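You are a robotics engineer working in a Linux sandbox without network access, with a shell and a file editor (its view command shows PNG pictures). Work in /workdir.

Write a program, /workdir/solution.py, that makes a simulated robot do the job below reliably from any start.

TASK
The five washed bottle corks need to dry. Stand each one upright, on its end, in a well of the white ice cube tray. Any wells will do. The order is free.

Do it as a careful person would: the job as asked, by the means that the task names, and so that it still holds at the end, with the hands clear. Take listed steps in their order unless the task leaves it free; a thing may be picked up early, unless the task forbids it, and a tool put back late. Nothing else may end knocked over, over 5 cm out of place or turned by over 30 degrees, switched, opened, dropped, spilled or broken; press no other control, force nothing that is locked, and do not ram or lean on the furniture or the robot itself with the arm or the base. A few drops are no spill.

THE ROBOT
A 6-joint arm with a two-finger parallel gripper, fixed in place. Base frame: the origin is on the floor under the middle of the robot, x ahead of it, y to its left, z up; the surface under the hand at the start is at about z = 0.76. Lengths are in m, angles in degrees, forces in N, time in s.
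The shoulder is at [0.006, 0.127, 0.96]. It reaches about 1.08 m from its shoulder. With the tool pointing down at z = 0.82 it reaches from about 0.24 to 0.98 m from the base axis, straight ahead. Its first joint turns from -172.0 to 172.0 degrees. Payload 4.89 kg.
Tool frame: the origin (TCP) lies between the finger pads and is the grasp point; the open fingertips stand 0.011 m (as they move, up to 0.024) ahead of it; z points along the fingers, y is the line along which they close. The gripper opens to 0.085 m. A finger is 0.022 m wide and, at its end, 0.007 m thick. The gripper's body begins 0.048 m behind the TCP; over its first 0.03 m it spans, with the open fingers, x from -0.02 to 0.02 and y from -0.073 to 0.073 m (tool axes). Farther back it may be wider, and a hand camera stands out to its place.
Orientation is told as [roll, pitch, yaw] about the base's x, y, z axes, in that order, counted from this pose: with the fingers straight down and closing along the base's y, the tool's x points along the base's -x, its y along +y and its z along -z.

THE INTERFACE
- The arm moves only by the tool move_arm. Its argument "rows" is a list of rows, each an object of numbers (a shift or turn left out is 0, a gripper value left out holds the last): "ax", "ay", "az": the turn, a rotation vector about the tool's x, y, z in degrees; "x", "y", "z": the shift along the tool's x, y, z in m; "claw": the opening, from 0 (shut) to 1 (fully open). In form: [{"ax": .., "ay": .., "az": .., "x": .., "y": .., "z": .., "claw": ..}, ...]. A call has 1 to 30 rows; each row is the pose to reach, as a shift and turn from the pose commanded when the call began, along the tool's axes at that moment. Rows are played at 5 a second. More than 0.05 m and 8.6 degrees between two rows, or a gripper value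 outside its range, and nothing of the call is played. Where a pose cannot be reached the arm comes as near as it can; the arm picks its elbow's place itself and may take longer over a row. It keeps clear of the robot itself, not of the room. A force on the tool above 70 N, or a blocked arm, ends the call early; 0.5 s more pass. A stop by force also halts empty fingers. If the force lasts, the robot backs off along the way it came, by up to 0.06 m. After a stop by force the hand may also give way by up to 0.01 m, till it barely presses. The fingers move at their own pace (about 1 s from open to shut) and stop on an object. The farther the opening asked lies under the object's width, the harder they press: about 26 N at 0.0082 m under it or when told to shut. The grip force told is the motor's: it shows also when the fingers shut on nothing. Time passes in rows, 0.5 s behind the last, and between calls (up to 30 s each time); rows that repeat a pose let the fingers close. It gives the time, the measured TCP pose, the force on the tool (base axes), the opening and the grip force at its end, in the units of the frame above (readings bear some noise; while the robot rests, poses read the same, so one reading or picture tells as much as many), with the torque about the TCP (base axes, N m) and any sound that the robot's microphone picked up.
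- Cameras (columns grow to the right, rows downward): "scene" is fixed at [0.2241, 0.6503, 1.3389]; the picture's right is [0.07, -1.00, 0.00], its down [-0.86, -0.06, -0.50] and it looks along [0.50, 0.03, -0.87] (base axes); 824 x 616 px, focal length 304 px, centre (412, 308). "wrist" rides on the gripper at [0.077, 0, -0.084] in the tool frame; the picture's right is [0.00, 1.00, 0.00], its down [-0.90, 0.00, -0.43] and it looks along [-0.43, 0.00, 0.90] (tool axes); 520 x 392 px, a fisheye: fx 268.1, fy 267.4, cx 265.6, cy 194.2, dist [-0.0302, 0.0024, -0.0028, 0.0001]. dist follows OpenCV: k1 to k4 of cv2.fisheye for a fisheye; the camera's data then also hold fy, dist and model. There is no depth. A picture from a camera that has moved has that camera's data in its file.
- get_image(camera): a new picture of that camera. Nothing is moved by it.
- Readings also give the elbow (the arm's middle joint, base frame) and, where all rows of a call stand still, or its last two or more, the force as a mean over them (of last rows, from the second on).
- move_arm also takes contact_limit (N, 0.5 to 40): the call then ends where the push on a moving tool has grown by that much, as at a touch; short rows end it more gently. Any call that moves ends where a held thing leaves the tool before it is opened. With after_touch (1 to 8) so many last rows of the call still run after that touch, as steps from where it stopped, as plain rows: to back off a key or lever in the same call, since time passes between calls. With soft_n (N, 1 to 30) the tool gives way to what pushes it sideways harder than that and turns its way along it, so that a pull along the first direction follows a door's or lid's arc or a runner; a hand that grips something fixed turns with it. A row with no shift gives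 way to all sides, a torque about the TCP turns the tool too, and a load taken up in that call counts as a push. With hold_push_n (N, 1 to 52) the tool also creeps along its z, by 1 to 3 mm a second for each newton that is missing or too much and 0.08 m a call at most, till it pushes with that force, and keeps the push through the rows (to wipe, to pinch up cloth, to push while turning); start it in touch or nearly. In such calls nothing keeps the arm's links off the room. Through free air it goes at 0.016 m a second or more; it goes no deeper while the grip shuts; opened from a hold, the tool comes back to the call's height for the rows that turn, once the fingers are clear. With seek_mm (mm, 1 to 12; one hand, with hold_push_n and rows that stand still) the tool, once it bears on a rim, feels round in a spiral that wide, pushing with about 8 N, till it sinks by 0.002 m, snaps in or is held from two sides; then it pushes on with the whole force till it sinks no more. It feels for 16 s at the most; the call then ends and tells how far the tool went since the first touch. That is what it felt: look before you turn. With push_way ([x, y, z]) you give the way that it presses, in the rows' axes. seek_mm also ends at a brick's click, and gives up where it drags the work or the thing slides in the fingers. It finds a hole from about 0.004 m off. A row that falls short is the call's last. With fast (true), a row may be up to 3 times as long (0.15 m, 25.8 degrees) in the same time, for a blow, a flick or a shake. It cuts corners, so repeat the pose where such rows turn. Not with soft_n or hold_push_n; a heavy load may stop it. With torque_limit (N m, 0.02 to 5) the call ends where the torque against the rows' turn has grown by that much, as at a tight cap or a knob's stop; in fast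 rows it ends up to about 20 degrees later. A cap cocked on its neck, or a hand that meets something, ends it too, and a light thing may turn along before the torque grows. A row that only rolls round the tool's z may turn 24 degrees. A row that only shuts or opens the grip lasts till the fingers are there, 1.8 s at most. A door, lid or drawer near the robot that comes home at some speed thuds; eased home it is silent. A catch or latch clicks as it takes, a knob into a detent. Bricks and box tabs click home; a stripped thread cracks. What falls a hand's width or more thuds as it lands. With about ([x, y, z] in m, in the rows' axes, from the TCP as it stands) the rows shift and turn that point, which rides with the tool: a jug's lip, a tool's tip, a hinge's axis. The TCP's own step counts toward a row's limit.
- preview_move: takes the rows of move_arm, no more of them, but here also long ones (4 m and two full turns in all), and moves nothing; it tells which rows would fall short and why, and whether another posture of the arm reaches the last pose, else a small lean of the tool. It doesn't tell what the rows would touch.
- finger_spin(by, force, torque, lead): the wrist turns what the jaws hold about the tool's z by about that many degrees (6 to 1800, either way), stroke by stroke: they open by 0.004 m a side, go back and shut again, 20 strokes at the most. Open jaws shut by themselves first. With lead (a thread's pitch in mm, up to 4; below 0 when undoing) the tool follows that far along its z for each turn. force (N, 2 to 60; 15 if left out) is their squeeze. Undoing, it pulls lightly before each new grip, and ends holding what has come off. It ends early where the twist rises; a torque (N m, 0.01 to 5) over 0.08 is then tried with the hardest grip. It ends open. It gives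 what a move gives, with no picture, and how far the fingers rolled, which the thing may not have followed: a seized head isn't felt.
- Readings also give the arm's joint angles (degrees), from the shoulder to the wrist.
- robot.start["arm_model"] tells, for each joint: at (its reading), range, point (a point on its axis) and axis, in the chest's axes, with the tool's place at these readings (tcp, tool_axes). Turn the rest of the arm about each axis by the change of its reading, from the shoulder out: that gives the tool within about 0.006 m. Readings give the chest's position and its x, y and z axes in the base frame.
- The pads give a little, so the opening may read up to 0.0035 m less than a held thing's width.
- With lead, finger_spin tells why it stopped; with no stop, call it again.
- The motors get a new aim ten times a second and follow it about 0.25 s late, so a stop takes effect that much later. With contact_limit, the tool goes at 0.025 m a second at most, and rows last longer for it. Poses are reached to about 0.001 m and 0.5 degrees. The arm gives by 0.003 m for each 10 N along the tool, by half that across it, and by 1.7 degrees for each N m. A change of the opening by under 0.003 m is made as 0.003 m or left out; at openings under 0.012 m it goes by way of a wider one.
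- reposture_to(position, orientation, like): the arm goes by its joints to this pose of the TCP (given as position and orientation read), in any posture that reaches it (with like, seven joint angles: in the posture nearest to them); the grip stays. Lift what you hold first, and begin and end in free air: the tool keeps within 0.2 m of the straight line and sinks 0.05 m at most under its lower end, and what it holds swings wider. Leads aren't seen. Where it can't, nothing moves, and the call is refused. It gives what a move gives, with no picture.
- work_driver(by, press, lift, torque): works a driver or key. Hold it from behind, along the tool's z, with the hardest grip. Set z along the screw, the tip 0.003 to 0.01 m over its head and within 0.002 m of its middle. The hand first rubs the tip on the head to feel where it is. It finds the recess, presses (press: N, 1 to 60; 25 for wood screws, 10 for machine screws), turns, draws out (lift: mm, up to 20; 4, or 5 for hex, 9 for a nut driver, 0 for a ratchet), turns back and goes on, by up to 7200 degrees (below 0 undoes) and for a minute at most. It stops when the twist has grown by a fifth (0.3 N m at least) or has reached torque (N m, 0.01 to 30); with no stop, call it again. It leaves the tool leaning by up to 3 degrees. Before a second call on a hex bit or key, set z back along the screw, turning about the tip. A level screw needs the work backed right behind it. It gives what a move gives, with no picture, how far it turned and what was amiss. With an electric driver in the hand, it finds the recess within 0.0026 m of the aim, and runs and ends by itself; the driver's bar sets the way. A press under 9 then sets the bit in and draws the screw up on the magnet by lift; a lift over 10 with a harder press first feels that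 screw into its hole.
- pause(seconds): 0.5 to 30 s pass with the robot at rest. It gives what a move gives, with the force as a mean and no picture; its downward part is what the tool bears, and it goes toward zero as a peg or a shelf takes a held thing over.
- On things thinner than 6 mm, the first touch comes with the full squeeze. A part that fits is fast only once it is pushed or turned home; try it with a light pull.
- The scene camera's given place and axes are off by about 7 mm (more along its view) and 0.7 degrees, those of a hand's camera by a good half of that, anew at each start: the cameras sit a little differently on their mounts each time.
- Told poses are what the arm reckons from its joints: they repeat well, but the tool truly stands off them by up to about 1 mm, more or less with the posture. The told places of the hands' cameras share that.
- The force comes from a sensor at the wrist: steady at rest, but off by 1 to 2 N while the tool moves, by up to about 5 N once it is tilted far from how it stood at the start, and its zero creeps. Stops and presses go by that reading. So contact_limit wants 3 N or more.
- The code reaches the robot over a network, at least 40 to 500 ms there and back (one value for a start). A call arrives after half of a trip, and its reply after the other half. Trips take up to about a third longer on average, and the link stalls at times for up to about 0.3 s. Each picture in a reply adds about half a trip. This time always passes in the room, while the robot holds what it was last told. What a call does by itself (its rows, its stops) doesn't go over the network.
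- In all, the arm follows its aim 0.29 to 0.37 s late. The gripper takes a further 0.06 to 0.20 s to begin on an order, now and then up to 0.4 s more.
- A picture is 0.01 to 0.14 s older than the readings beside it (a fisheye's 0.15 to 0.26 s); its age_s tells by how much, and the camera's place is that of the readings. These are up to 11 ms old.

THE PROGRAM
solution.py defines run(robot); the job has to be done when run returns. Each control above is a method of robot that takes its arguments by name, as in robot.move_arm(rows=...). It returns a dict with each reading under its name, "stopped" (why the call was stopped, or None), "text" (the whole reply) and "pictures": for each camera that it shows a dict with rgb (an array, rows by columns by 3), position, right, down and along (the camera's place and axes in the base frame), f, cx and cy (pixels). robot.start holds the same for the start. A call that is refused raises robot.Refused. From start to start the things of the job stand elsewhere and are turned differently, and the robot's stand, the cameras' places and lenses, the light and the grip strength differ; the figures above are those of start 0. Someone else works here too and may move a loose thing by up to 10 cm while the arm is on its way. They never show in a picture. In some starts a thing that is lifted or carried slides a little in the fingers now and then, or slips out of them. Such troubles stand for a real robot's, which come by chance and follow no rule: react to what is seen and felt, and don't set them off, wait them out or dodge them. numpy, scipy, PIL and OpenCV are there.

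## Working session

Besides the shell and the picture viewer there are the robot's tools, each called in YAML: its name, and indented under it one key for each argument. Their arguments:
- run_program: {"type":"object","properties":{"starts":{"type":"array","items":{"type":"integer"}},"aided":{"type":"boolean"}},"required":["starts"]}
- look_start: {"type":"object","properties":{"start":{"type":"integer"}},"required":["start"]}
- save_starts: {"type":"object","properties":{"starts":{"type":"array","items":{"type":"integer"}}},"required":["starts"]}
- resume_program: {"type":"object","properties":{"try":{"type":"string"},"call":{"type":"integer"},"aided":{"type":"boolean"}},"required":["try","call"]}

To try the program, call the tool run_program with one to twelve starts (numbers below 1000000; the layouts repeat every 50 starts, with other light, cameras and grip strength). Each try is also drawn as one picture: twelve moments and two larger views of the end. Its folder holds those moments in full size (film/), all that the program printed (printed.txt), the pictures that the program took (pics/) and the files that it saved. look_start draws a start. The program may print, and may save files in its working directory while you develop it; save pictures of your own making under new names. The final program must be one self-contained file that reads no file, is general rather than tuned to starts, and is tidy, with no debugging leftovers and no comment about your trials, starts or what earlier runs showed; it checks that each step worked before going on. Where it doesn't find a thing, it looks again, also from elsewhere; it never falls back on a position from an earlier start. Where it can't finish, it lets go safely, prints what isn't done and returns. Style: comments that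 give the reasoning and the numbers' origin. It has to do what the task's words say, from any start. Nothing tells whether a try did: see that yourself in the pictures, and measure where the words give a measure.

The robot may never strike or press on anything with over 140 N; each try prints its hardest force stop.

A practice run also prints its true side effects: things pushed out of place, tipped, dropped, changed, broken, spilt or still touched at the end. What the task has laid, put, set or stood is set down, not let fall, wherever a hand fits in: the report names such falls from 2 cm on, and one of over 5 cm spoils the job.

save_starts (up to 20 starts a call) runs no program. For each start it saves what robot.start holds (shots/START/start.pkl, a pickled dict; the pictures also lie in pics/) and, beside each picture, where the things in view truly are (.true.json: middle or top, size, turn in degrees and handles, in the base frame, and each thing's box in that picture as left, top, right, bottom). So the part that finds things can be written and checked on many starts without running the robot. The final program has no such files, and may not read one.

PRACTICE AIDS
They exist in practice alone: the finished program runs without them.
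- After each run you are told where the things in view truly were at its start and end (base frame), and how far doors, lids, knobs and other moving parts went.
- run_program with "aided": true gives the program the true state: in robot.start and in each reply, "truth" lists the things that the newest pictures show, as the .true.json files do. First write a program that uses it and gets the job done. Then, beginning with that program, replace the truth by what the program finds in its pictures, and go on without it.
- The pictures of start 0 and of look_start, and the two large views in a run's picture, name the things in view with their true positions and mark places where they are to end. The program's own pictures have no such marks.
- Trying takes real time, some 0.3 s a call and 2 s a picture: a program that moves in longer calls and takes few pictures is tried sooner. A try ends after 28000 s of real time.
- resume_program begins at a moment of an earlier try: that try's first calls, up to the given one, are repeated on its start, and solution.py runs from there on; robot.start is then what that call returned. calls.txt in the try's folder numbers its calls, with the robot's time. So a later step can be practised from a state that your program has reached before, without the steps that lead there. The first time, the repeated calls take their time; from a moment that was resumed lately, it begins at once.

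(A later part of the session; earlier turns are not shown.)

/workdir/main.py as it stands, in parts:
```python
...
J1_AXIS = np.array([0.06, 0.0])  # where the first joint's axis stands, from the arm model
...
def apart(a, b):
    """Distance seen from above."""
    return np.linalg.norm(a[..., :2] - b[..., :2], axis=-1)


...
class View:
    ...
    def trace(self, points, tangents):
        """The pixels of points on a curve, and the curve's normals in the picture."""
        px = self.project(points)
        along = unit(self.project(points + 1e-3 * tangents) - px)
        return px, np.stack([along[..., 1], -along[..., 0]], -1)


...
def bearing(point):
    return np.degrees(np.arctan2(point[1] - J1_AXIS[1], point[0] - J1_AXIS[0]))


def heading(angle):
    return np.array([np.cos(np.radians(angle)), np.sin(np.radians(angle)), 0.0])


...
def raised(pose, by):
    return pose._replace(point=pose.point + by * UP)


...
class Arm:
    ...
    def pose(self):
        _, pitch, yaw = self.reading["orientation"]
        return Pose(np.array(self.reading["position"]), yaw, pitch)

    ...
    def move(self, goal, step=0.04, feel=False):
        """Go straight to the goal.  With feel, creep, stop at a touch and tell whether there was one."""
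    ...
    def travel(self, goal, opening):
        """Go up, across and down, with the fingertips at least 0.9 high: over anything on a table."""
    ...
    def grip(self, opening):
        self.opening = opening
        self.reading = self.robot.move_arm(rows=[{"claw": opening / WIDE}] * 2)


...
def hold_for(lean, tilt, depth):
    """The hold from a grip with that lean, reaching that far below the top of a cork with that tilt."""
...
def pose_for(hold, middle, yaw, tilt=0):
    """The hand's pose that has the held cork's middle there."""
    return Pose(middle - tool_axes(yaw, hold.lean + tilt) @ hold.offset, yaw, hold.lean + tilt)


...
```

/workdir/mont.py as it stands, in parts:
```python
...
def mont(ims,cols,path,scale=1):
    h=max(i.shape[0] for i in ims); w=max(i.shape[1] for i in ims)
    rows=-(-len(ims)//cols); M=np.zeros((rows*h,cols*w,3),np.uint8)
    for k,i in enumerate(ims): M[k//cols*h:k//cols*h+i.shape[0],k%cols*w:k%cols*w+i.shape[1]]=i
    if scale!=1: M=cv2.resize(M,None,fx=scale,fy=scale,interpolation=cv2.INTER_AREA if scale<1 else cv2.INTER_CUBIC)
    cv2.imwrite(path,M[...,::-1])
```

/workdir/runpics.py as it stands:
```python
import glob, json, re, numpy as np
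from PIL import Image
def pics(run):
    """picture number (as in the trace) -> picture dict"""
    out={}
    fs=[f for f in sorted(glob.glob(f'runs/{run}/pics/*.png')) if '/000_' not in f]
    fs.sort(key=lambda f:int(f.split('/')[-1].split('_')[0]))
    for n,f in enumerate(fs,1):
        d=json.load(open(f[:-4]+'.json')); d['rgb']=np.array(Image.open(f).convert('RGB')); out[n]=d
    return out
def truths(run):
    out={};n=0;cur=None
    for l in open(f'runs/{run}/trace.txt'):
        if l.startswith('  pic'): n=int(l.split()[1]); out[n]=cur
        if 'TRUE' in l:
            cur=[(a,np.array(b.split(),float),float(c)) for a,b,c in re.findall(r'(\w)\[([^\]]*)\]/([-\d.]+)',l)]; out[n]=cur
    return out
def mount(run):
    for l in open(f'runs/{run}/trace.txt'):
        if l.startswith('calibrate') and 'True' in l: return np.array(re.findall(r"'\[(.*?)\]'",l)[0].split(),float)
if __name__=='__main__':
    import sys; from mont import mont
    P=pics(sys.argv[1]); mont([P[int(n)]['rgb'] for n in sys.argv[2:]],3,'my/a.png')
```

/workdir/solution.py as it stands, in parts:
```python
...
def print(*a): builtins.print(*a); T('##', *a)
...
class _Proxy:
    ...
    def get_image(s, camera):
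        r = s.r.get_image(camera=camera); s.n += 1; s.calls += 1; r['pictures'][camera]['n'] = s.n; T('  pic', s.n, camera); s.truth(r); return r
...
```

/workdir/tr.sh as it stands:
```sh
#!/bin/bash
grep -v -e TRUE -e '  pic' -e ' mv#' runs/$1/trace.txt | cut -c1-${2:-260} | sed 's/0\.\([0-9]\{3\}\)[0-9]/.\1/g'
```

run_program:
  starts: [29,39,17,19,25,34,7,10]
  aided: true

```text
start 29: the program ran to its end; ended at 285 s after 139 calls; force stops 0; side effects: none; picture: runs/010_start29/film.png
truly, at the start (base frame, m): cork middle [0.761, 0.446, 0.78], turned -116.0 degrees; ice cube tray middle [0.419, 0.586, 0.776], turned 4.0 degrees; cork middle [0.668, 0.446, 0.78], turned 114.0 degrees; cork middle [0.68, 0.581, 0.78], turned 47.0 degrees; cork middle [0.271, 0.372, 0.78], turned 98.0 degrees; cork middle [0.473, 0.412, 0.78], turned 163.0 degrees
truly, at the end (base frame, m): cork middle [0.453, 0.61, 0.784], turned -111.0 degrees; ice cube tray middle [0.419, 0.586, 0.776], turned 4.0 degrees; cork middle [0.351, 0.557, 0.784], turned 118.0 degrees; cork middle [0.421, 0.564, 0.784], turned 53.0 degrees; cork middle [0.312, 0.6, 0.784], turned 107.0 degrees; cork middle [0.382, 0.604, 0.784], turned 166.0 degrees; round loaf middle [0.45, 0.85, 0.812], turned -90.0 degrees; spoon middle [0.22, 0.86, 0.764], turned 0.0 degrees; cider cup middle [0.723, 0.791, 0.789], turned -127.0 degrees; breakfast bowl middle [0.22, 0.98, 0.792], turned 23.0 degrees
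Setback: a cork is not where it was.
All five corks stand upright in wells of the tray.

start 39: the program ran to its end; ended at 382 s after 178 calls; force stops 0; side effects: cork tipped; picture: runs/010_start39/film.png
truly, at the start (base frame, m): cork middle [0.857, 0.675, 0.78], turned -149.0 degrees; ice cube tray middle [0.615, 0.63, 0.776], turned -20.0 degrees; cork middle [0.827, 0.477, 0.78], turned -51.0 degrees; cork middle [0.436, 0.681, 0.78], turned -59.0 degrees; cork middle [0.226, 0.475, 0.78], turned 101.0 degrees; cork middle [0.527, 0.379, 0.78], turned 137.0 degrees
truly, at the end (base frame, m): cork middle [0.838, 0.701, 0.771], turned -143.0 degrees; ice cube tray middle [0.615, 0.63, 0.776], turned -20.0 degrees; cork middle [0.706, 0.571, 0.784], turned -40.0 degrees; cork middle [0.54, 0.633, 0.784], turned -69.0 degrees; cork middle [0.589, 0.663, 0.784], turned 91.0 degrees; cork middle [0.525, 0.687, 0.784], turned 157.0 degrees; spoon middle [0.27, 0.91, 0.764], turned 0.0 degrees; breakfast bowl middle [0.27, 1.03, 0.792], turned 23.0 degrees; round loaf middle [0.5, 0.9, 0.812], turned -90.0 degrees; checked napkin middle [0.267, 1.224, 0.763], its own corners [[0.188, 1.29, 0.761], [0.187, 1.284, 0.762], [0.195, 1.285, 0.763], [0.197, 1.287, 0.763]], 28% lying open
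Setback: the cork slipped out of the fingers.
Traceback (most recent call last):
  File "solution.py", line 975, in run
    try: j.run()
         ~~~~~^^
  File "solution.py", line 905, in run
    if self.setbacks > 12 or not self.step():
                                 ~~~~~~~~~^^
  File "solution.py", line 889, in step
    found = found or self.find_cork()
                     ~~~~~~~~~~~~~~^^
  File "solution.py", line 722, in find_cork
    views, corks, doubtful = self.inspect(spot)
                             ~~~~~~~~~~~~^^^^^^
  File "solution.py", line 936, in g
    t0 = _time.process_time(); r = fn(*a, **k)
                                   ~~^^^^^^^^^
  File "solution.py", line 697, in inspect
    views = [self.look(spot, bearing(spot) + turn + self.variation) for turn in (-30, 30)]
             ~~~~~~~~~^^^^^^^^^^^^^^^^^^^^^^^^^^^^^^^^^^^^^^^^^^^^^
  File "solution.py", line 606, in look
    return self.picture()
           ~~~~~~~~~~~~^^
  File "solution.py", line 601, in picture
    picture = self.robot.get_image(camera=camera)["pictures"][camera]
              ~~~~~~~~~~~~~~~~~~~~^^^^^^^^^^^^^^^
  File "solution.py", line 965, in get_image
    r = s.r.get_image(camera=camera); s.n += 1; s.calls += 1; r['pictures'][camera]['n'] = s.n; T('  pic', s.n, camera); s.truth(r); return r
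                                                                                                                         ~~~~~~~^^^
  File "solution.py", line 961, in truth
    t = ' '.join('%s%s/%s' % (k['name'][0], k['centre'], k['tilt'] if k['name'] == 'cork' else k['yaw']) for k in r['truth']).replace(', ', ' ')
        ~~~~~~~~^^^^^^^^^^^^^^^^^^^^^^^^^^^^^^^^^^^^^^^^^^^^^^^^^^^^^^^^^^^^^^^^^^^^^^^^^^^^^^^^^^^^^^^^^^^^^^^^^^^^^^^^^^^^^
  File "solution.py", line 961, in <genexpr>
    t = ' '.join('%s%s/%s' % (k['name'][0], k['centre'], k['tilt'] if k['name'] == 'cork' else k['yaw']) for k in r['truth']).replace(', ', ' ')
                                                                                               ~^^^^^^^
KeyError: 'yaw'

start 17: the program ran to its end; ended at 334 s after 169 calls; force stops 0; side effects: none; picture: runs/010_start17/film.png
truly, at the start (base frame, m): cork middle [0.713, -0.559, 0.78], turned 29.0 degrees; ice cube tray middle [0.905, -0.26, 0.776], turned -130.0 degrees; cork middle [0.706, -0.313, 0.78], turned -47.0 degrees; cork middle [0.551, -0.254, 0.78], turned 128.0 degrees; cork middle [0.696, -0.115, 0.78], turned 49.0 degrees; cork middle [0.786, -0.086, 0.78], turned -177.0 degrees
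truly, at the end (base frame, m): cork middle [0.855, -0.355, 0.784], turned 34.0 degrees; ice cube tray middle [0.905, -0.26, 0.776], turned -130.0 degrees; cork middle [0.843, -0.298, 0.784], turned -40.0 degrees; cork middle [0.9, -0.302, 0.784], turned 140.0 degrees; cork middle [0.933, -0.191, 0.784], turned -115.0 degrees; cork middle [0.888, -0.244, 0.784], turned 172.0 degrees; round loaf middle [1.096, -0.46, 0.812], turned 135.0 degrees; cider cup middle [0.861, -0.611, 0.789], turned 98.0 degrees; spoon middle [1.266, -0.304, 0.764], turned -135.0 degrees
Setback: the cork slipped out of the fingers.
All five corks stand upright in wells of the tray.

start 19: the program ran to its end; ended at 260 s after 130 calls; force stops 0; side effects: none; picture: runs/010_start19/film.png
truly, at the start (base frame, m): cork middle [0.879, 0.419, 0.78], turned -2.0 degrees; ice cube tray middle [0.547, 0.673, 0.776], turned -178.0 degrees; cork middle [0.46, 0.391, 0.78], turned 128.0 degrees; cork middle [0.547, 0.532, 0.78], turned 144.0 degrees; cork middle [0.438, 0.548, 0.78], turned 37.0 degrees; cork middle [0.296, 0.718, 0.78], turned 41.0 degrees
truly, at the end (base frame, m): cork middle [0.653, 0.654, 0.784], turned 20.0 degrees; ice cube tray middle [0.547, 0.673, 0.776], turned -178.0 degrees; cork middle [0.581, 0.695, 0.784], turned 140.0 degrees; cork middle [0.51, 0.694, 0.784], turned 156.0 degrees; cork middle [0.441, 0.69, 0.784], turned 59.0 degrees; cork middle [0.478, 0.647, 0.784], turned 21.0 degrees; round loaf middle [0.5, 0.9, 0.812], turned -90.0 degrees; cider cup middle [0.773, 0.84, 0.789], turned -127.0 degrees; spoon middle [0.27, 0.91, 0.764], turned 0.0 degrees; jam jar middle [0.57, 1.09, 0.809], turned -24.0 degrees
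All five corks stand upright in wells of the tray.

start 25: the program ran to its end; ended at 264 s after 123 calls; force stops 0; side effects: none; picture: runs/010_start25/film.png
truly, at the start (base frame, m): cork middle [0.816, 0.577, 0.78], turned 41.0 degrees; ice cube tray middle [0.423, 0.62, 0.776], turned -5.0 degrees; cork middle [0.508, 0.468, 0.78], turned 70.0 degrees; cork middle [0.673, 0.327, 0.78], turned 14.0 degrees; cork middle [0.579, 0.328, 0.78], turned -64.0 degrees; cork middle [0.448, 0.452, 0.78], turned -95.0 degrees
truly, at the end (base frame, m): cork middle [0.526, 0.587, 0.784], turned 55.0 degrees; ice cube tray middle [0.423, 0.62, 0.776], turned -5.0 degrees; cork middle [0.351, 0.604, 0.784], turned 84.0 degrees; cork middle [0.422, 0.598, 0.784], turned 49.0 degrees; cork middle [0.391, 0.645, 0.784], turned -29.0 degrees; cork middle [0.32, 0.651, 0.784], turned -71.0 degrees; round loaf middle [0.5, 0.85, 0.812], turned -90.0 degrees; spoon middle [0.27, 0.86, 0.764], turned 0.0 degrees; breakfast bowl middle [0.27, 0.98, 0.792], turned 23.0 degrees; cider cup middle [0.773, 0.791, 0.789], turned -127.0 degrees; jam jar middle [0.57, 1.04, 0.809], turned -24.0 degrees
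All five corks stand upright in wells of the tray.

start 34: the program ran to its end; ended at 470 s after 207 calls; force stops 0; side effects: cork tipped; picture: runs/010_start34/film.png
truly, at the start (base frame, m): cork middle [0.926, 0.449, 0.78], turned -70.0 degrees; ice cube tray middle [0.597, 0.586, 0.776], turned -174.0 degrees; cork middle [0.736, 0.399, 0.78], turned 156.0 degrees; cork middle [0.468, 0.372, 0.78], turned -72.0 degrees; cork middle [0.557, 0.398, 0.78], turned -162.0 degrees; cork middle [0.558, 0.452, 0.78], turned -18.0 degrees
truly, at the end (base frame, m): cork middle [0.932, 0.417, 0.771], turned 16.0 degrees; ice cube tray middle [0.597, 0.586, 0.776], turned -174.0 degrees; cork middle [0.53, 0.556, 0.784], turned 164.0 degrees; cork middle [0.561, 0.605, 0.784], turned -67.0 degrees; cork middle [0.49, 0.598, 0.784], turned -156.0 degrees; cork middle [0.63, 0.611, 0.784], turned -13.0 degrees
Setback: a cork is not where it was.
Setback: the cork slipped out of the fingers.
Setback: the hand cannot get at a cork.
Setback: the hand cannot get at a cork.
Setback: the hand cannot get at a cork.
Setback: the hand cannot get at a cork.
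Setback: the hand cannot get at a cork.
Setback: the hand cannot get at a cork.
Setback: the hand cannot get at a cork.
Setback: the hand cannot get at a cork.
Setback: the hand cannot get at a cork.
Setback: the hand cannot get at a cork.
Setback: the hand cannot get at a cork.
Not done: only 4 of the 5 corks stand in wells of the tray.

start 7: the program ran to its end; ended at 250 s after 126 calls; force stops 0; side effects: none; picture: runs/010_start7/film.png
truly, at the start (base frame, m): cork middle [0.933, 0.338, 0.78], turned -110.0 degrees; ice cube tray middle [0.584, 0.659, 0.776], turned -167.0 degrees; cork middle [0.844, 0.505, 0.78], turned 44.0 degrees; cork middle [0.75, 0.378, 0.78], turned 178.0 degrees; cork middle [0.548, 0.416, 0.78], turned -39.0 degrees; cork middle [0.244, 0.606, 0.78], turned -33.0 degrees
truly, at the end (base frame, m): cork middle [0.615, 0.687, 0.784], turned -78.0 degrees; ice cube tray middle [0.584, 0.659, 0.776], turned -167.0 degrees; cork middle [0.589, 0.637, 0.784], turned 66.0 degrees; cork middle [0.522, 0.622, 0.784], turned -149.0 degrees; cork middle [0.546, 0.672, 0.784], turned -27.0 degrees; cork middle [0.476, 0.658, 0.784], turned -49.0 degrees; round loaf middle [0.55, 0.85, 0.812], turned -90.0 degrees; cider cup middle [0.823, 0.791, 0.789], turned -127.0 degrees; spoon middle [0.32, 0.86, 0.764], turned 0.0 degrees; jam jar middle [0.62, 1.04, 0.809], turned -24.0 degrees; breakfast bowl middle [0.32, 0.98, 0.792], turned 23.0 degrees
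All five corks stand upright in wells of the tray.

start 10: the program ran to its end; ended at 419 s after 171 calls; force stops 0; side effects: none; picture: runs/010_start10/film.png
truly, at the start (base frame, m): cork middle [0.893, 0.288, 0.78], turned -31.0 degrees; ice cube tray middle [0.484, 0.597, 0.776], turned 8.0 degrees; cork middle [0.733, 0.34, 0.78], turned 118.0 degrees; cork middle [0.67, 0.588, 0.78], turned -136.0 degrees; cork middle [0.49, 0.469, 0.78], turned -137.0 degrees; cork middle [0.478, 0.261, 0.78], turned -90.0 degrees
truly, at the end (base frame, m): cork middle [0.558, 0.585, 0.784], turned 26.0 degrees; ice cube tray middle [0.484, 0.597, 0.776], turned 8.0 degrees; cork middle [0.42, 0.564, 0.784], turned 146.0 degrees; cork middle [0.515, 0.625, 0.784], turned -128.0 degrees; cork middle [0.377, 0.603, 0.784], turned -118.0 degrees; cork middle [0.447, 0.614, 0.784], turned -61.0 degrees; round loaf middle [0.55, 0.8, 0.812], turned -90.0 degrees; spoon middle [0.32, 0.81, 0.764], turned 0.0 degrees; breakfast bowl middle [0.32, 0.93, 0.792], turned 23.0 degrees; cider cup middle [0.823, 0.741, 0.789], turned -127.0 degrees; jam jar middle [0.62, 0.99, 0.809], turned -24.0 degrees
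Setback: a cork is not where it was.
All five corks stand upright in wells of the tray.
```

```bash
cd /workdir && for r in 39 34 17; do echo == $r; grep -B12 -A3 "slipped" runs/010_start$r/trace.txt | cut -c1-260; done; ./tr.sh 010_start34 | grep -A3 slipped; ./tr.sh 010_start10 | grep -c inspect
```

```text
== 39
  mv#107 9 t215 [0.8502, 0.6645, 0.9903] [-0.4, 45.3, -110.3] j6 145.8 w 0.04 F   
  mv#108 6 t217 [0.8523, 0.6658, 0.8841] [-0.1, 44.8, -110.1] j6 145.5 w 0.04 F   
  pic 38 wrist
    TRUE c[0.857 0.675 0.78]/0 i[0.615 0.63 0.776]/-20.0 c[0.706 0.571 0.784]/0 c[0.54 0.633 0.784]/0 c[0.589 0.663 0.784]/0 c[0.525 0.687 0.784]/0 c[0.773 0.841 0.789]/-127.0 r[0.5 0.9 0.812]/-90.0
  close (V36, V37, V38) C([0.8567 0.6756 0.7800] t0 S 0.65) 0.65
  mv#110 4 t219 [0.8537, 0.667, 0.8398] [-0.1, 44.8, -110.1] j6 145.6 w 0.04 F   
  pic 39 wrist
    TRUE c[0.857 0.675 0.78]/0 i[0.615 0.63 0.776]/-20.0 c[0.706 0.571 0.784]/0 c[0.54 0.633 0.784]/0 c[0.589 0.663 0.784]/0 c[0.525 0.687 0.784]/0 c[0.773 0.841 0.789]/-127.0 r[0.5 0.9 0.812]/-90.0 s[0.83 1.11 0.764]/1.0
  close (V37, V38, V39) C([0.8570 0.6754 0.7800] t0 S 0.64) 0.64
  mv#112 12 t222 [0.8545, 0.6668, 0.8144] [0.6, 45.0, -109.6] j6 145.4 w 0.04 F [-1.3, -0.2, -1.1]  
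  mv#113 2 t224 [0.8544, 0.6666, 0.8142] [0.4, 45.3, -109.8] j6 145.6 w 0.022 F   
  mv#114 7 t226 [0.8542, 0.6671, 0.8762] [-0.1, 44.8, -110.1] j6 145.6 w 0.0 F  stopped in row 6: the held thing left the tool; the commanded pose is now the measured one 
## Setback: the cork slipped out of the fingers.
  mv#115 2 t228 [0.8539, 0.6675, 0.8762] [-0.1, 44.8, -110.1] j6 145.6 w 0.0328 F   
  mv#116 8 t230 [0.8541, 0.6678, 0.9463] [-0.1, 44.8, -110.1] j6 145.6 w 0.0328 F   
  mv#117 30 t237 [0.6176, 0.628, 0.9461] [-0.2, -7.2, 45.0] j6 -5.9 w 0.0851 F   
== 34
best_grip (C([0.9259 0.4497 0.7800] t0 S 0.67)) -> (([-0.0116 0.0000 0.0342], 25), 250, 0)  0.2s
  mv#120 30 t274 [0.9104, 0.439, 0.99] [-0.3, 24.9, -110.1] j6 126.7 w 0.0399 F   
  mv#121 1 t276 [0.9105, 0.439, 0.99] [-0.3, 24.9, -110.1] j6 126.7 w 0.0399 F   
  mv#122 6 t278 [0.9248, 0.446, 0.8861] [0.2, 25.4, -109.9] j6 127.0 w 0.0399 F   
  pic 41 wrist
  close (V39, V40, V41) C([0.9263 0.4501 0.7800] t0 S 0.64) 0.84
  mv#124 4 t280 [0.925, 0.4463, 0.8406] [0.3, 24.9, -109.9] j6 127.0 w 0.0399 F   
  pic 42 wrist
  close (V40, V41, V42) C([0.9265 0.4502 0.7800] t0 S 0.82) 0.88
  mv#126 12 t284 [0.925, 0.4464, 0.8164] [-0.3, 24.9, -110.1] j6 127.0 w 0.0399 F [-0.5, 0.9, 0.5]  
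  mv#127 2 t286 [0.9249, 0.4464, 0.8165] [-0.3, 24.9, -110.1] j6 127.0 w 0.0224 F   
  mv#128 7 t288 [0.925, 0.4471, 0.8775] [-0.2, 24.9, -110.1] j6 127.0 w 0.0 F  stopped in row 6: the held thing left the tool; the commanded pose is now the measured one 
## Setback: the cork slipped out of the fingers.
  mv#129 2 t290 [0.9249, 0.4474, 0.8771] [-0.3, 24.9, -110.1] j6 127.0 w 0.0327 F   
  mv#130 8 t292 [0.92, 0.4441, 0.9477] [-0.3, 24.9, -110.1] j6 126.9 w 0.0327 F   
  mv#131 4 t294 [0.9098, 0.4389, 0.9898] [0.3, 24.9, -109.9] j6 126.7 w 0.0327 F   
== 17
best_grip (C([0.6965 -0.1157 0.7800] t0 S 0.76)) -> (([-0.0000 0.0000 0.0335], 0), 320, 0)  0.1s
  mv#84 14 t169 [0.6974, -0.1155, 0.9896] [0.0, 0.1, -39.9] j6 17.6 w 0.04 F   
  mv#85 6 t171 [0.6964, -0.1156, 0.8838] [0.0, 0.1, -39.8] j6 17.6 w 0.04 F   
  pic 28 wrist
  close (V26, V27, V28) C([0.6962 -0.1151 0.7800] t0 S 0.75) 0.85
  mv#87 4 t172 [0.6956, -0.1153, 0.8382] [0.0, 0.1, -40.4] j6 18.1 w 0.04 F   
  pic 29 wrist
  close (V27, V28, V29) C([0.6962 -0.1148 0.7800] t0 S 0.73) 0.85
  mv#89 12 t176 [0.6965, -0.1145, 0.8139] [0.0, -0.4, -39.9] j6 17.7 w 0.04 F [-0.1, -0.5, 1.1]  
  mv#90 2 t178 [0.6965, -0.1145, 0.814] [0.0, -0.4, -39.9] j6 17.7 w 0.0227 F   
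  mv#91 7 t180 [0.6966, -0.1146, 0.8752] [0.0, 0.1, -39.8] j6 17.7 w 0.0227 F   
  mv#92 11 t182 [0.8274, -0.2049, 0.8751] [0.0, 0.2, -39.9] j6 15.2 w 0.0 F  stopped in row 6: the held thing left the tool; the commanded pose is now the measured one 
## Setback: the cork slipped out of the fingers.
  mv#93 2 t183 [0.8275, -0.2049, 0.8751] [0.0, 0.1, -39.9] j6 15.2 w 0.0328 F   
  mv#94 8 t186 [0.8272, -0.2045, 0.9449] [0.0, 0.1, -39.9] j6 15.2 w 0.0328 F   
  mv#95 7 t188 [0.9049, -0.2593, 0.9453] [-0.1, -8.6, -64.8] j6 40.3 w 0.0851 F   
## Setback: the cork slipped out of the fingers.
inspect ([.928 .456 .780]) -> ((V43, V44), (C([.932 .417 .770] t90 L 0.79)), ())  1.5s
## Setback: the hand cannot get at a cork.
inspect ([.932 .417 .770]) -> ((V45, V46), (C([.932 .416 .770] t90 L 0.77)), ())  1.4s
15
```

```bash
cd /workdir && cat > exp1.py <<'EOF'

def run(robot):
    a = Arm(robot); out = []
    T0 = [k for k in robot.start['truth'] if k['name'] == 'cork']
    def corks(): return [k for k in a.reading['truth'] if k['name'] == 'cork']
    for n in range(12):
        robot.get_image(camera='scene') if n and out[-1].endswith('X') else None
        K = [np.array(k['centre']) for k in corks() if k['tilt'] % 180 < 5 and abs(k['centre'][2] - .78) < .002 and apart(np.array(k['centre']), J1_AXIS) < .86]
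        if not K: break
        k = K[n % len(K)]; depth = (.028, .028, .0105)[n % 3]; h = hold_for(0, 0, depth); yaw = bearing(k); tag = 'D' if depth > .02 else 's'
        try:
            a.travel(raised(pose_for(h, k, yaw), .06), .04)
            k = min((np.array(q['centre']) for q in corks()), key=lambda q: apart(q, k))
            a.move(raised(pose_for(h, k, yaw), .06)); a.move(pose_for(h, k, yaw), step=.01); a.grip(0)
            if not a.holding: a.grip(.04); out.append('miss'); continue
            def rel():
                q = min((np.array(q['centre']) for q in corks()), key=lambda q: np.linalg.norm(q - a.pose.point)); return (a.pose.point[2] - q[2]) * 1e3
            r0 = rel(); up = raised(pose_for(h, k, yaw), .062)
            for g in (up, up._replace(point=up.point - .15 * heading(yaw)), up):
                a.move(g, step=.02); tag += ' %.0f' % (rel() - r0)
            a.move(raised(pose_for(h, k, yaw), -.003), feel=True); a.grip(.04)
        except Setback as e:
            tag += ' X'; a.grip(.04)
        out.append(tag)
    print(' | '.join(out))
EOF
cat main.py exp1.py > solution.py
```

```text
(no output)
```

run_program:
  starts: [0,39,17,34,7,10,16,6]
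  aided: true

```text
start 0: the program ran to its end; ended at 323 s after 127 calls; force stops 0; side effects: cork tipped; cork tipped; picture: runs/011_start0/film.png
truly, at the start (base frame, m): cork middle [0.791, 0.547, 0.78], turned -138.0 degrees; ice cube tray middle [0.284, 0.653, 0.776], turned -36.0 degrees; cork middle [0.49, 0.6, 0.78], turned 62.0 degrees; cork middle [0.665, 0.375, 0.78], turned -6.0 degrees; cork middle [0.567, 0.578, 0.78], turned -71.0 degrees; cork middle [0.373, 0.453, 0.78], turned 138.0 degrees
truly, at the end (base frame, m): cork middle [0.791, 0.547, 0.78], turned -138.0 degrees; ice cube tray middle [0.284, 0.653, 0.776], turned -36.0 degrees; cork middle [0.447, 0.544, 0.771], turned 146.0 degrees; cork middle [0.664, 0.375, 0.78], turned -4.0 degrees; cork middle [0.454, 0.456, 0.771], turned -45.0 degrees; cork middle [0.372, 0.454, 0.78], turned 129.0 degrees
D -0 X | D -0 -0 0 | s -1 -0 0 | D 0 -0 0 | D 0 -1 -0 | s X | D 0 -0 -0 | D -0 X | s 0 -0 -0 | D -0 0 -0 | D -0 0 0 | s -0 0 -0

start 39: the program ran to its end; ended at 324 s after 126 calls; force stops 0; side effects: none; picture: runs/011_start39/film.png
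truly, at the start (base frame, m): cork middle [0.857, 0.675, 0.78], turned -149.0 degrees; ice cube tray middle [0.615, 0.63, 0.776], turned -20.0 degrees; cork middle [0.827, 0.477, 0.78], turned -51.0 degrees; cork middle [0.436, 0.681, 0.78], turned -59.0 degrees; cork middle [0.226, 0.475, 0.78], turned 101.0 degrees; cork middle [0.527, 0.379, 0.78], turned 137.0 degrees
truly, at the end (base frame, m): cork middle [0.857, 0.675, 0.78], turned -149.0 degrees; ice cube tray middle [0.615, 0.63, 0.776], turned -20.0 degrees; cork middle [0.827, 0.477, 0.78], turned -51.0 degrees; cork middle [0.426, 0.664, 0.78], turned -47.0 degrees; cork middle [0.227, 0.475, 0.78], turned 107.0 degrees; cork middle [0.576, 0.445, 0.78], turned 118.0 degrees; cider cup middle [0.773, 0.841, 0.789], turned -127.0 degrees
D 0 -0 X | D -0 0 0 | miss | D -0 0 -0 | D -1 0 -0 | s 0 -0 0 | D X | D 0 -0 -0 | s -0 -0 -0 | D -0 0 0 X | D -0 1 -0 | s -0 -0 -0

start 17: the program ran to its end; ended at 329 s after 128 calls; force stops 0; side effects: cork tipped; picture: runs/011_start17/film.png
truly, at the start (base frame, m): cork middle [0.713, -0.559, 0.78], turned 29.0 degrees; ice cube tray middle [0.905, -0.26, 0.776], turned -130.0 degrees; cork middle [0.706, -0.313, 0.78], turned -47.0 degrees; cork middle [0.551, -0.254, 0.78], turned 128.0 degrees; cork middle [0.696, -0.115, 0.78], turned 49.0 degrees; cork middle [0.786, -0.086, 0.78], turned -177.0 degrees
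truly, at the end (base frame, m): cork middle [0.714, -0.56, 0.78], turned 30.0 degrees; ice cube tray middle [0.905, -0.26, 0.776], turned -130.0 degrees; cork middle [0.706, -0.313, 0.78], turned -62.0 degrees; cork middle [0.552, -0.255, 0.78], turned 117.0 degrees; cork middle [0.696, -0.115, 0.78], turned 50.0 degrees; cork middle [0.795, -0.084, 0.771], turned 80.0 degrees
D -0 0 -0 | D -0 -0 -0 | s 0 0 -0 | D 0 1 X | D -0 -0 0 | s 0 -0 -0 | D 0 0 -0 | D -0 0 0 | s -0 0 1 | D 0 -1 -0 | D -0 -0 -1 X | miss

start 34: the program ran to its end; ended at 363 s after 130 calls; force stops 0; side effects: none; picture: runs/011_start34/film.png
truly, at the start (base frame, m): cork middle [0.926, 0.449, 0.78], turned -70.0 degrees; ice cube tray middle [0.597, 0.586, 0.776], turned -174.0 degrees; cork middle [0.736, 0.399, 0.78], turned 156.0 degrees; cork middle [0.468, 0.372, 0.78], turned -72.0 degrees; cork middle [0.557, 0.398, 0.78], turned -162.0 degrees; cork middle [0.558, 0.452, 0.78], turned -18.0 degrees
truly, at the end (base frame, m): cork middle [0.926, 0.449, 0.78], turned -70.0 degrees; ice cube tray middle [0.597, 0.586, 0.776], turned -174.0 degrees; cork middle [0.736, 0.399, 0.78], turned 156.0 degrees; cork middle [0.427, 0.335, 0.78], turned -66.0 degrees; cork middle [0.556, 0.396, 0.78], turned -177.0 degrees; cork middle [0.514, 0.413, 0.78], turned -29.0 degrees; round loaf middle [0.55, 0.8, 0.812], turned -90.0 degrees; cider cup middle [0.823, 0.74, 0.789], turned -127.0 degrees; spoon middle [0.32, 0.81, 0.764], turned 0.0 degrees
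D 0 -0 0 | D 0 -0 0 | s -0 0 -0 | D -0 -0 0 | D 0 -0 0 | s 0 0 0 | D -0 -0 -0 | D -0 -0 0 | s 0 -1 -0 | D -0 0 X | D -0 -0 0 | s -0 -0 X

start 7: the program ran to its end; ended at 350 s after 130 calls; force stops 0; side effects: cork tipped; picture: runs/011_start7/film.png
truly, at the start (base frame, m): cork middle [0.933, 0.338, 0.78], turned -110.0 degrees; ice cube tray middle [0.584, 0.659, 0.776], turned -167.0 degrees; cork middle [0.844, 0.505, 0.78], turned 44.0 degrees; cork middle [0.75, 0.378, 0.78], turned 178.0 degrees; cork middle [0.548, 0.416, 0.78], turned -39.0 degrees; cork middle [0.244, 0.606, 0.78], turned -33.0 degrees
truly, at the end (base frame, m): cork middle [0.933, 0.338, 0.78], turned -110.0 degrees; ice cube tray middle [0.584, 0.659, 0.776], turned -167.0 degrees; cork middle [0.844, 0.505, 0.78], turned 44.0 degrees; cork middle [0.747, 0.379, 0.78], turned 173.0 degrees; cork middle [0.463, 0.349, 0.771], turned -49.0 degrees; cork middle [0.237, 0.58, 0.78], turned -35.0 degrees; spoon middle [0.32, 0.86, 0.764], turned 0.0 degrees; breakfast bowl middle [0.32, 0.98, 0.792], turned 23.0 degrees; round loaf middle [0.55, 0.85, 0.812], turned -90.0 degrees
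D 1 0 0 | D 0 X | s -0 0 -0 | D -0 0 -0 | D 0 -0 0 | s -0 0 0 | D 1 0 0 | D -0 -0 -0 | s 0 1 0 | D 1 0 X | D 0 -0 -0 | s -0 0 -0

start 10: the program ran to its end; ended at 381 s after 129 calls; force stops 0; side effects: none; picture: runs/011_start10/film.png
truly, at the start (base frame, m): cork middle [0.893, 0.288, 0.78], turned -31.0 degrees; ice cube tray middle [0.484, 0.597, 0.776], turned 8.0 degrees; cork middle [0.733, 0.34, 0.78], turned 118.0 degrees; cork middle [0.67, 0.588, 0.78], turned -136.0 degrees; cork middle [0.49, 0.469, 0.78], turned -137.0 degrees; cork middle [0.478, 0.261, 0.78], turned -90.0 degrees
truly, at the end (base frame, m): cork middle [0.893, 0.288, 0.78], turned -31.0 degrees; ice cube tray middle [0.484, 0.597, 0.776], turned 8.0 degrees; cork middle [0.733, 0.34, 0.78], turned 134.0 degrees; cork middle [0.67, 0.59, 0.78], turned -136.0 degrees; cork middle [0.492, 0.469, 0.78], turned -133.0 degrees; cork middle [0.478, 0.261, 0.78], turned -77.0 degrees
D 1 0 -0 | D -0 0 -0 | s 0 0 -0 | D 0 0 -0 | D X | s 1 -0 1 | D 0 0 0 | D 0 -0 -0 | s 0 1 1 | D -0 -1 -0 | D 1 1 3 | s 0 -0 1

start 16: the program ran to its end; ended at 353 s after 131 calls; force stops 0; side effects: cork tipped; picture: runs/011_start16/film.png
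truly, at the start (base frame, m): cork middle [0.832, 0.639, 0.78], turned -73.0 degrees; ice cube tray middle [0.626, 0.572, 0.776], turned -168.0 degrees; cork middle [0.797, 0.343, 0.78], turned -103.0 degrees; cork middle [0.306, 0.474, 0.78], turned -180.0 degrees; cork middle [0.265, 0.59, 0.78], turned 10.0 degrees; cork middle [0.164, 0.652, 0.78], turned -36.0 degrees
truly, at the end (base frame, m): cork middle [0.832, 0.639, 0.78], turned -73.0 degrees; ice cube tray middle [0.626, 0.572, 0.776], turned -168.0 degrees; cork middle [0.676, 0.39, 0.771], turned 178.0 degrees; cork middle [0.307, 0.473, 0.78], turned 180.0 degrees; cork middle [0.269, 0.588, 0.78], turned 7.0 degrees; cork middle [0.166, 0.652, 0.78], turned -34.0 degrees; spoon middle [0.22, 0.86, 0.764], turned 0.0 degrees; breakfast bowl middle [0.22, 0.98, 0.792], turned 23.0 degrees; round loaf middle [0.45, 0.85, 0.812], turned -90.0 degrees
D -0 0 -0 | D -0 0 -0 | s 1 0 -0 | D 0 -0 -0 | D 0 X | s 0 0 -0 | D 0 0 0 | D 1 0 0 | s -1 0 0 | D 0 0 -0 | D -0 -0 0 | s 0 -1 -1

start 6: the program ran to its end; ended at 352 s after 128 calls; force stops 0; side effects: cork tipped; picture: runs/011_start6/film.png
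truly, at the start (base frame, m): cork middle [0.667, 0.521, 0.78], turned 108.0 degrees; ice cube tray middle [0.407, 0.602, 0.776], turned -176.0 degrees; cork middle [0.475, 0.385, 0.78], turned -89.0 degrees; cork middle [0.67, 0.39, 0.78], turned 34.0 degrees; cork middle [0.588, 0.518, 0.78], turned -16.0 degrees; cork middle [0.408, 0.486, 0.78], turned -58.0 degrees
truly, at the end (base frame, m): cork middle [0.568, 0.388, 0.771], turned 133.0 degrees; ice cube tray middle [0.407, 0.602, 0.776], turned -176.0 degrees; cork middle [0.475, 0.385, 0.78], turned -90.0 degrees; cork middle [0.669, 0.389, 0.78], turned 33.0 degrees; cork middle [0.489, 0.422, 0.78], turned -28.0 degrees; cork middle [0.407, 0.487, 0.78], turned -54.0 degrees; round loaf middle [0.5, 0.85, 0.812], turned -90.0 degrees; spoon middle [0.27, 0.86, 0.764], turned 0.0 degrees
D 0 X | D 0 -0 0 | s 0 -0 0 | D 0 0 0 | D 0 0 -0 | s 0 0 1 | D -0 X | D 0 -0 1 | s 0 0 -0 | D -0 -0 0 | D -0 X | s 1 1 1
```

```bash
cd /workdir; ./tr.sh 010_start39 200 | grep -A30 slipped | grep inspect | head -5; echo; ./tr.sh 010_start10 220 | grep inspect; echo; ./tr.sh 010_start17 200 | grep -A16 slipped; python - <<'EOF'
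from runpics import *; from mont import mont
import re
P=pics('010_start39'); t=open('runs/010_start39/trace.txt').read(); t=t[t.index('slipped'):]
n=[int(x) for x in re.search(r'inspect.*?\(\(V(\d+), V(\d+)',t).groups()]; print(n)
mont([P[i]['rgb'] for i in n],2,'my/a.png',1.5)
EOF
```

```text
inspect ([.860 .683 .780]) -> ((V42, V43), (), ())  1.1s
inspect ([.111 .543 .780]) -> ((V45, V46), (), ())  1.8s
inspect ([.562 .570 .780]) -> ((V47, V48), (), ())  1.4s
inspect ([.694 .720 .780]) -> ((V49, V50), (), ())  1.3s
inspect ([.430 .420 .780]) -> ((V51, V52), (), ())  1.7s

inspect ([.490 .465 .780]) -> ((V8, V9), (C([.491 .469 .780] t0 S 0.79)), (C([.491 .469 .780] t0 S 0.82)))  1.1s
inspect ([.475 .260 .780]) -> ((V15, V16), (C([.478 .262 .780] t0 S 0.77)), (C([.478 .261 .780] t0 S 0.80)))  1.6s
inspect ([.728 .337 .780]) -> ((V22, V23), (C([.893 .286 .780] t0 S 0.79), C([.732 .340 .780] t0 S 0.74)), (C([.892 .286 .780] t0 S 0.79), C([.733 .340 .780] t0 S 0.76)))  1.6s
inspect ([.893 .286 .780]) -> ((V28, V29), (C([.893 .288 .780] t0 S 0.77)), (C([.893 .288 .780] t0 S 0.81)))  1.8s
inspect ([.893 .288 .780]) -> ((V32, V33), (C([.947 .345 .780] t0 S 0.67)), (C([.947 .346 .780] t0 S 0.75)))  1.7s
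inspect ([.947 .345 .780]) -> ((V34, V35), (C([.946 .346 .780] t0 S 0.69)), (C([.947 .346 .780] t0 S 0.77)))  1.5s
inspect ([.156 .437 .780]) -> ((V41, V42), (), ())  1.7s
inspect ([.113 .596 .780]) -> ((V43, V44), (), (C([.134 .467 .780] t0 S 0.68)))  1.7s
inspect ([.134 .467 .780]) -> ((V45, V46), (), ())  1.6s
inspect ([.105 .432 .780]) -> ((V47, V48), (), ())  1.7s
inspect ([.042 .483 .780]) -> ((V49, V50), (), ())  1.6s
inspect ([.110 .480 .780]) -> ((V51, V52), (), ())  1.6s
inspect ([.076 .426 .780]) -> ((V53, V54), (), ())  1.7s
inspect ([.500 .619 .780]) -> ((V55, V56), (C([.670 .587 .780] t0 S 0.73)), (C([.669 .586 .780] t0 S 0.75)))  1.2s
inspect ([.670 .587 .780]) -> ((V57, V58), (C([.670 .588 .780] t0 S 0.67)), (C([.671 .588 .780] t0 S 0.78)))  1.4s

## Setback: the cork slipped out of the fingers.
track_tray (V31) -> True ('(0.906, -0.260, 0.874)', '0.98') 0.2s
  well 0 (V30, V31) C([.855 -.354 .784] t0 S 0.75) [0.32 0.33] [0.75 0.79]
  well 3 (V30, V31) C([.843 -.297 .784] t0 S 0.79) [0.39 0.44] [0.79 0.85]
  well 4 (V30, V31) C([.899 -.300 .784] t0 S 0.79) [0.36 0.44] [0.79 0.88]
check_tray () -> ((V30, V31), ()) {np.int64(0), np.int64(3), np.int64(4)} 0.3s
inspect ([.827 -.204 .780]) -> ((V32, V33), (C([.786 -.085 .780] t0 S 0.81), C([.730 -.137 .770] t90 L 0.78)), (C([.786 -.086 .780] t0 S 0.82)))  1.4s
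inspect ([.786 -.086 .780]) -> ((V34, V35), (C([.787 -.085 .780] t0 S 0.75), C([.729 -.137 .770] t90 L 0.74)), (C([.786 -.086 .780] t0 S 0.82)))  1.6s
best_grip (C([.787 -.085 .780] t0 S 0.75)) -> (([-.000 .000 .033], 0), 310, 0)  0.1s
  close (V34, V35, V36) C([.785 -.086 .780] t0 S 0.73) 0.85
  close (V35, V36, V37) C([.786 -.085 .780] t0 S 0.81) 0.81
see_hold (V38) -> None ([-.000 .000 .033], 0) 0.0s
track_tray (V38) -> True ('(0.905, -0.260, 0.874)', '0.98') 0.2s
lower ([.888 -.245 .764], 320.098) -> True  0.0s
  well 7 (V39) C([.887 -.243 .784] t0 S 0.88) [0.42] [0.88]
verify ([.888 -.245 .764], 7) -> None  0.0s
inspect ([.729 -.137 .770]) -> ((V40, V41), (C([.730 -.136 .770] t90 L 0.78)), ())  1.5s
[42, 43]
```

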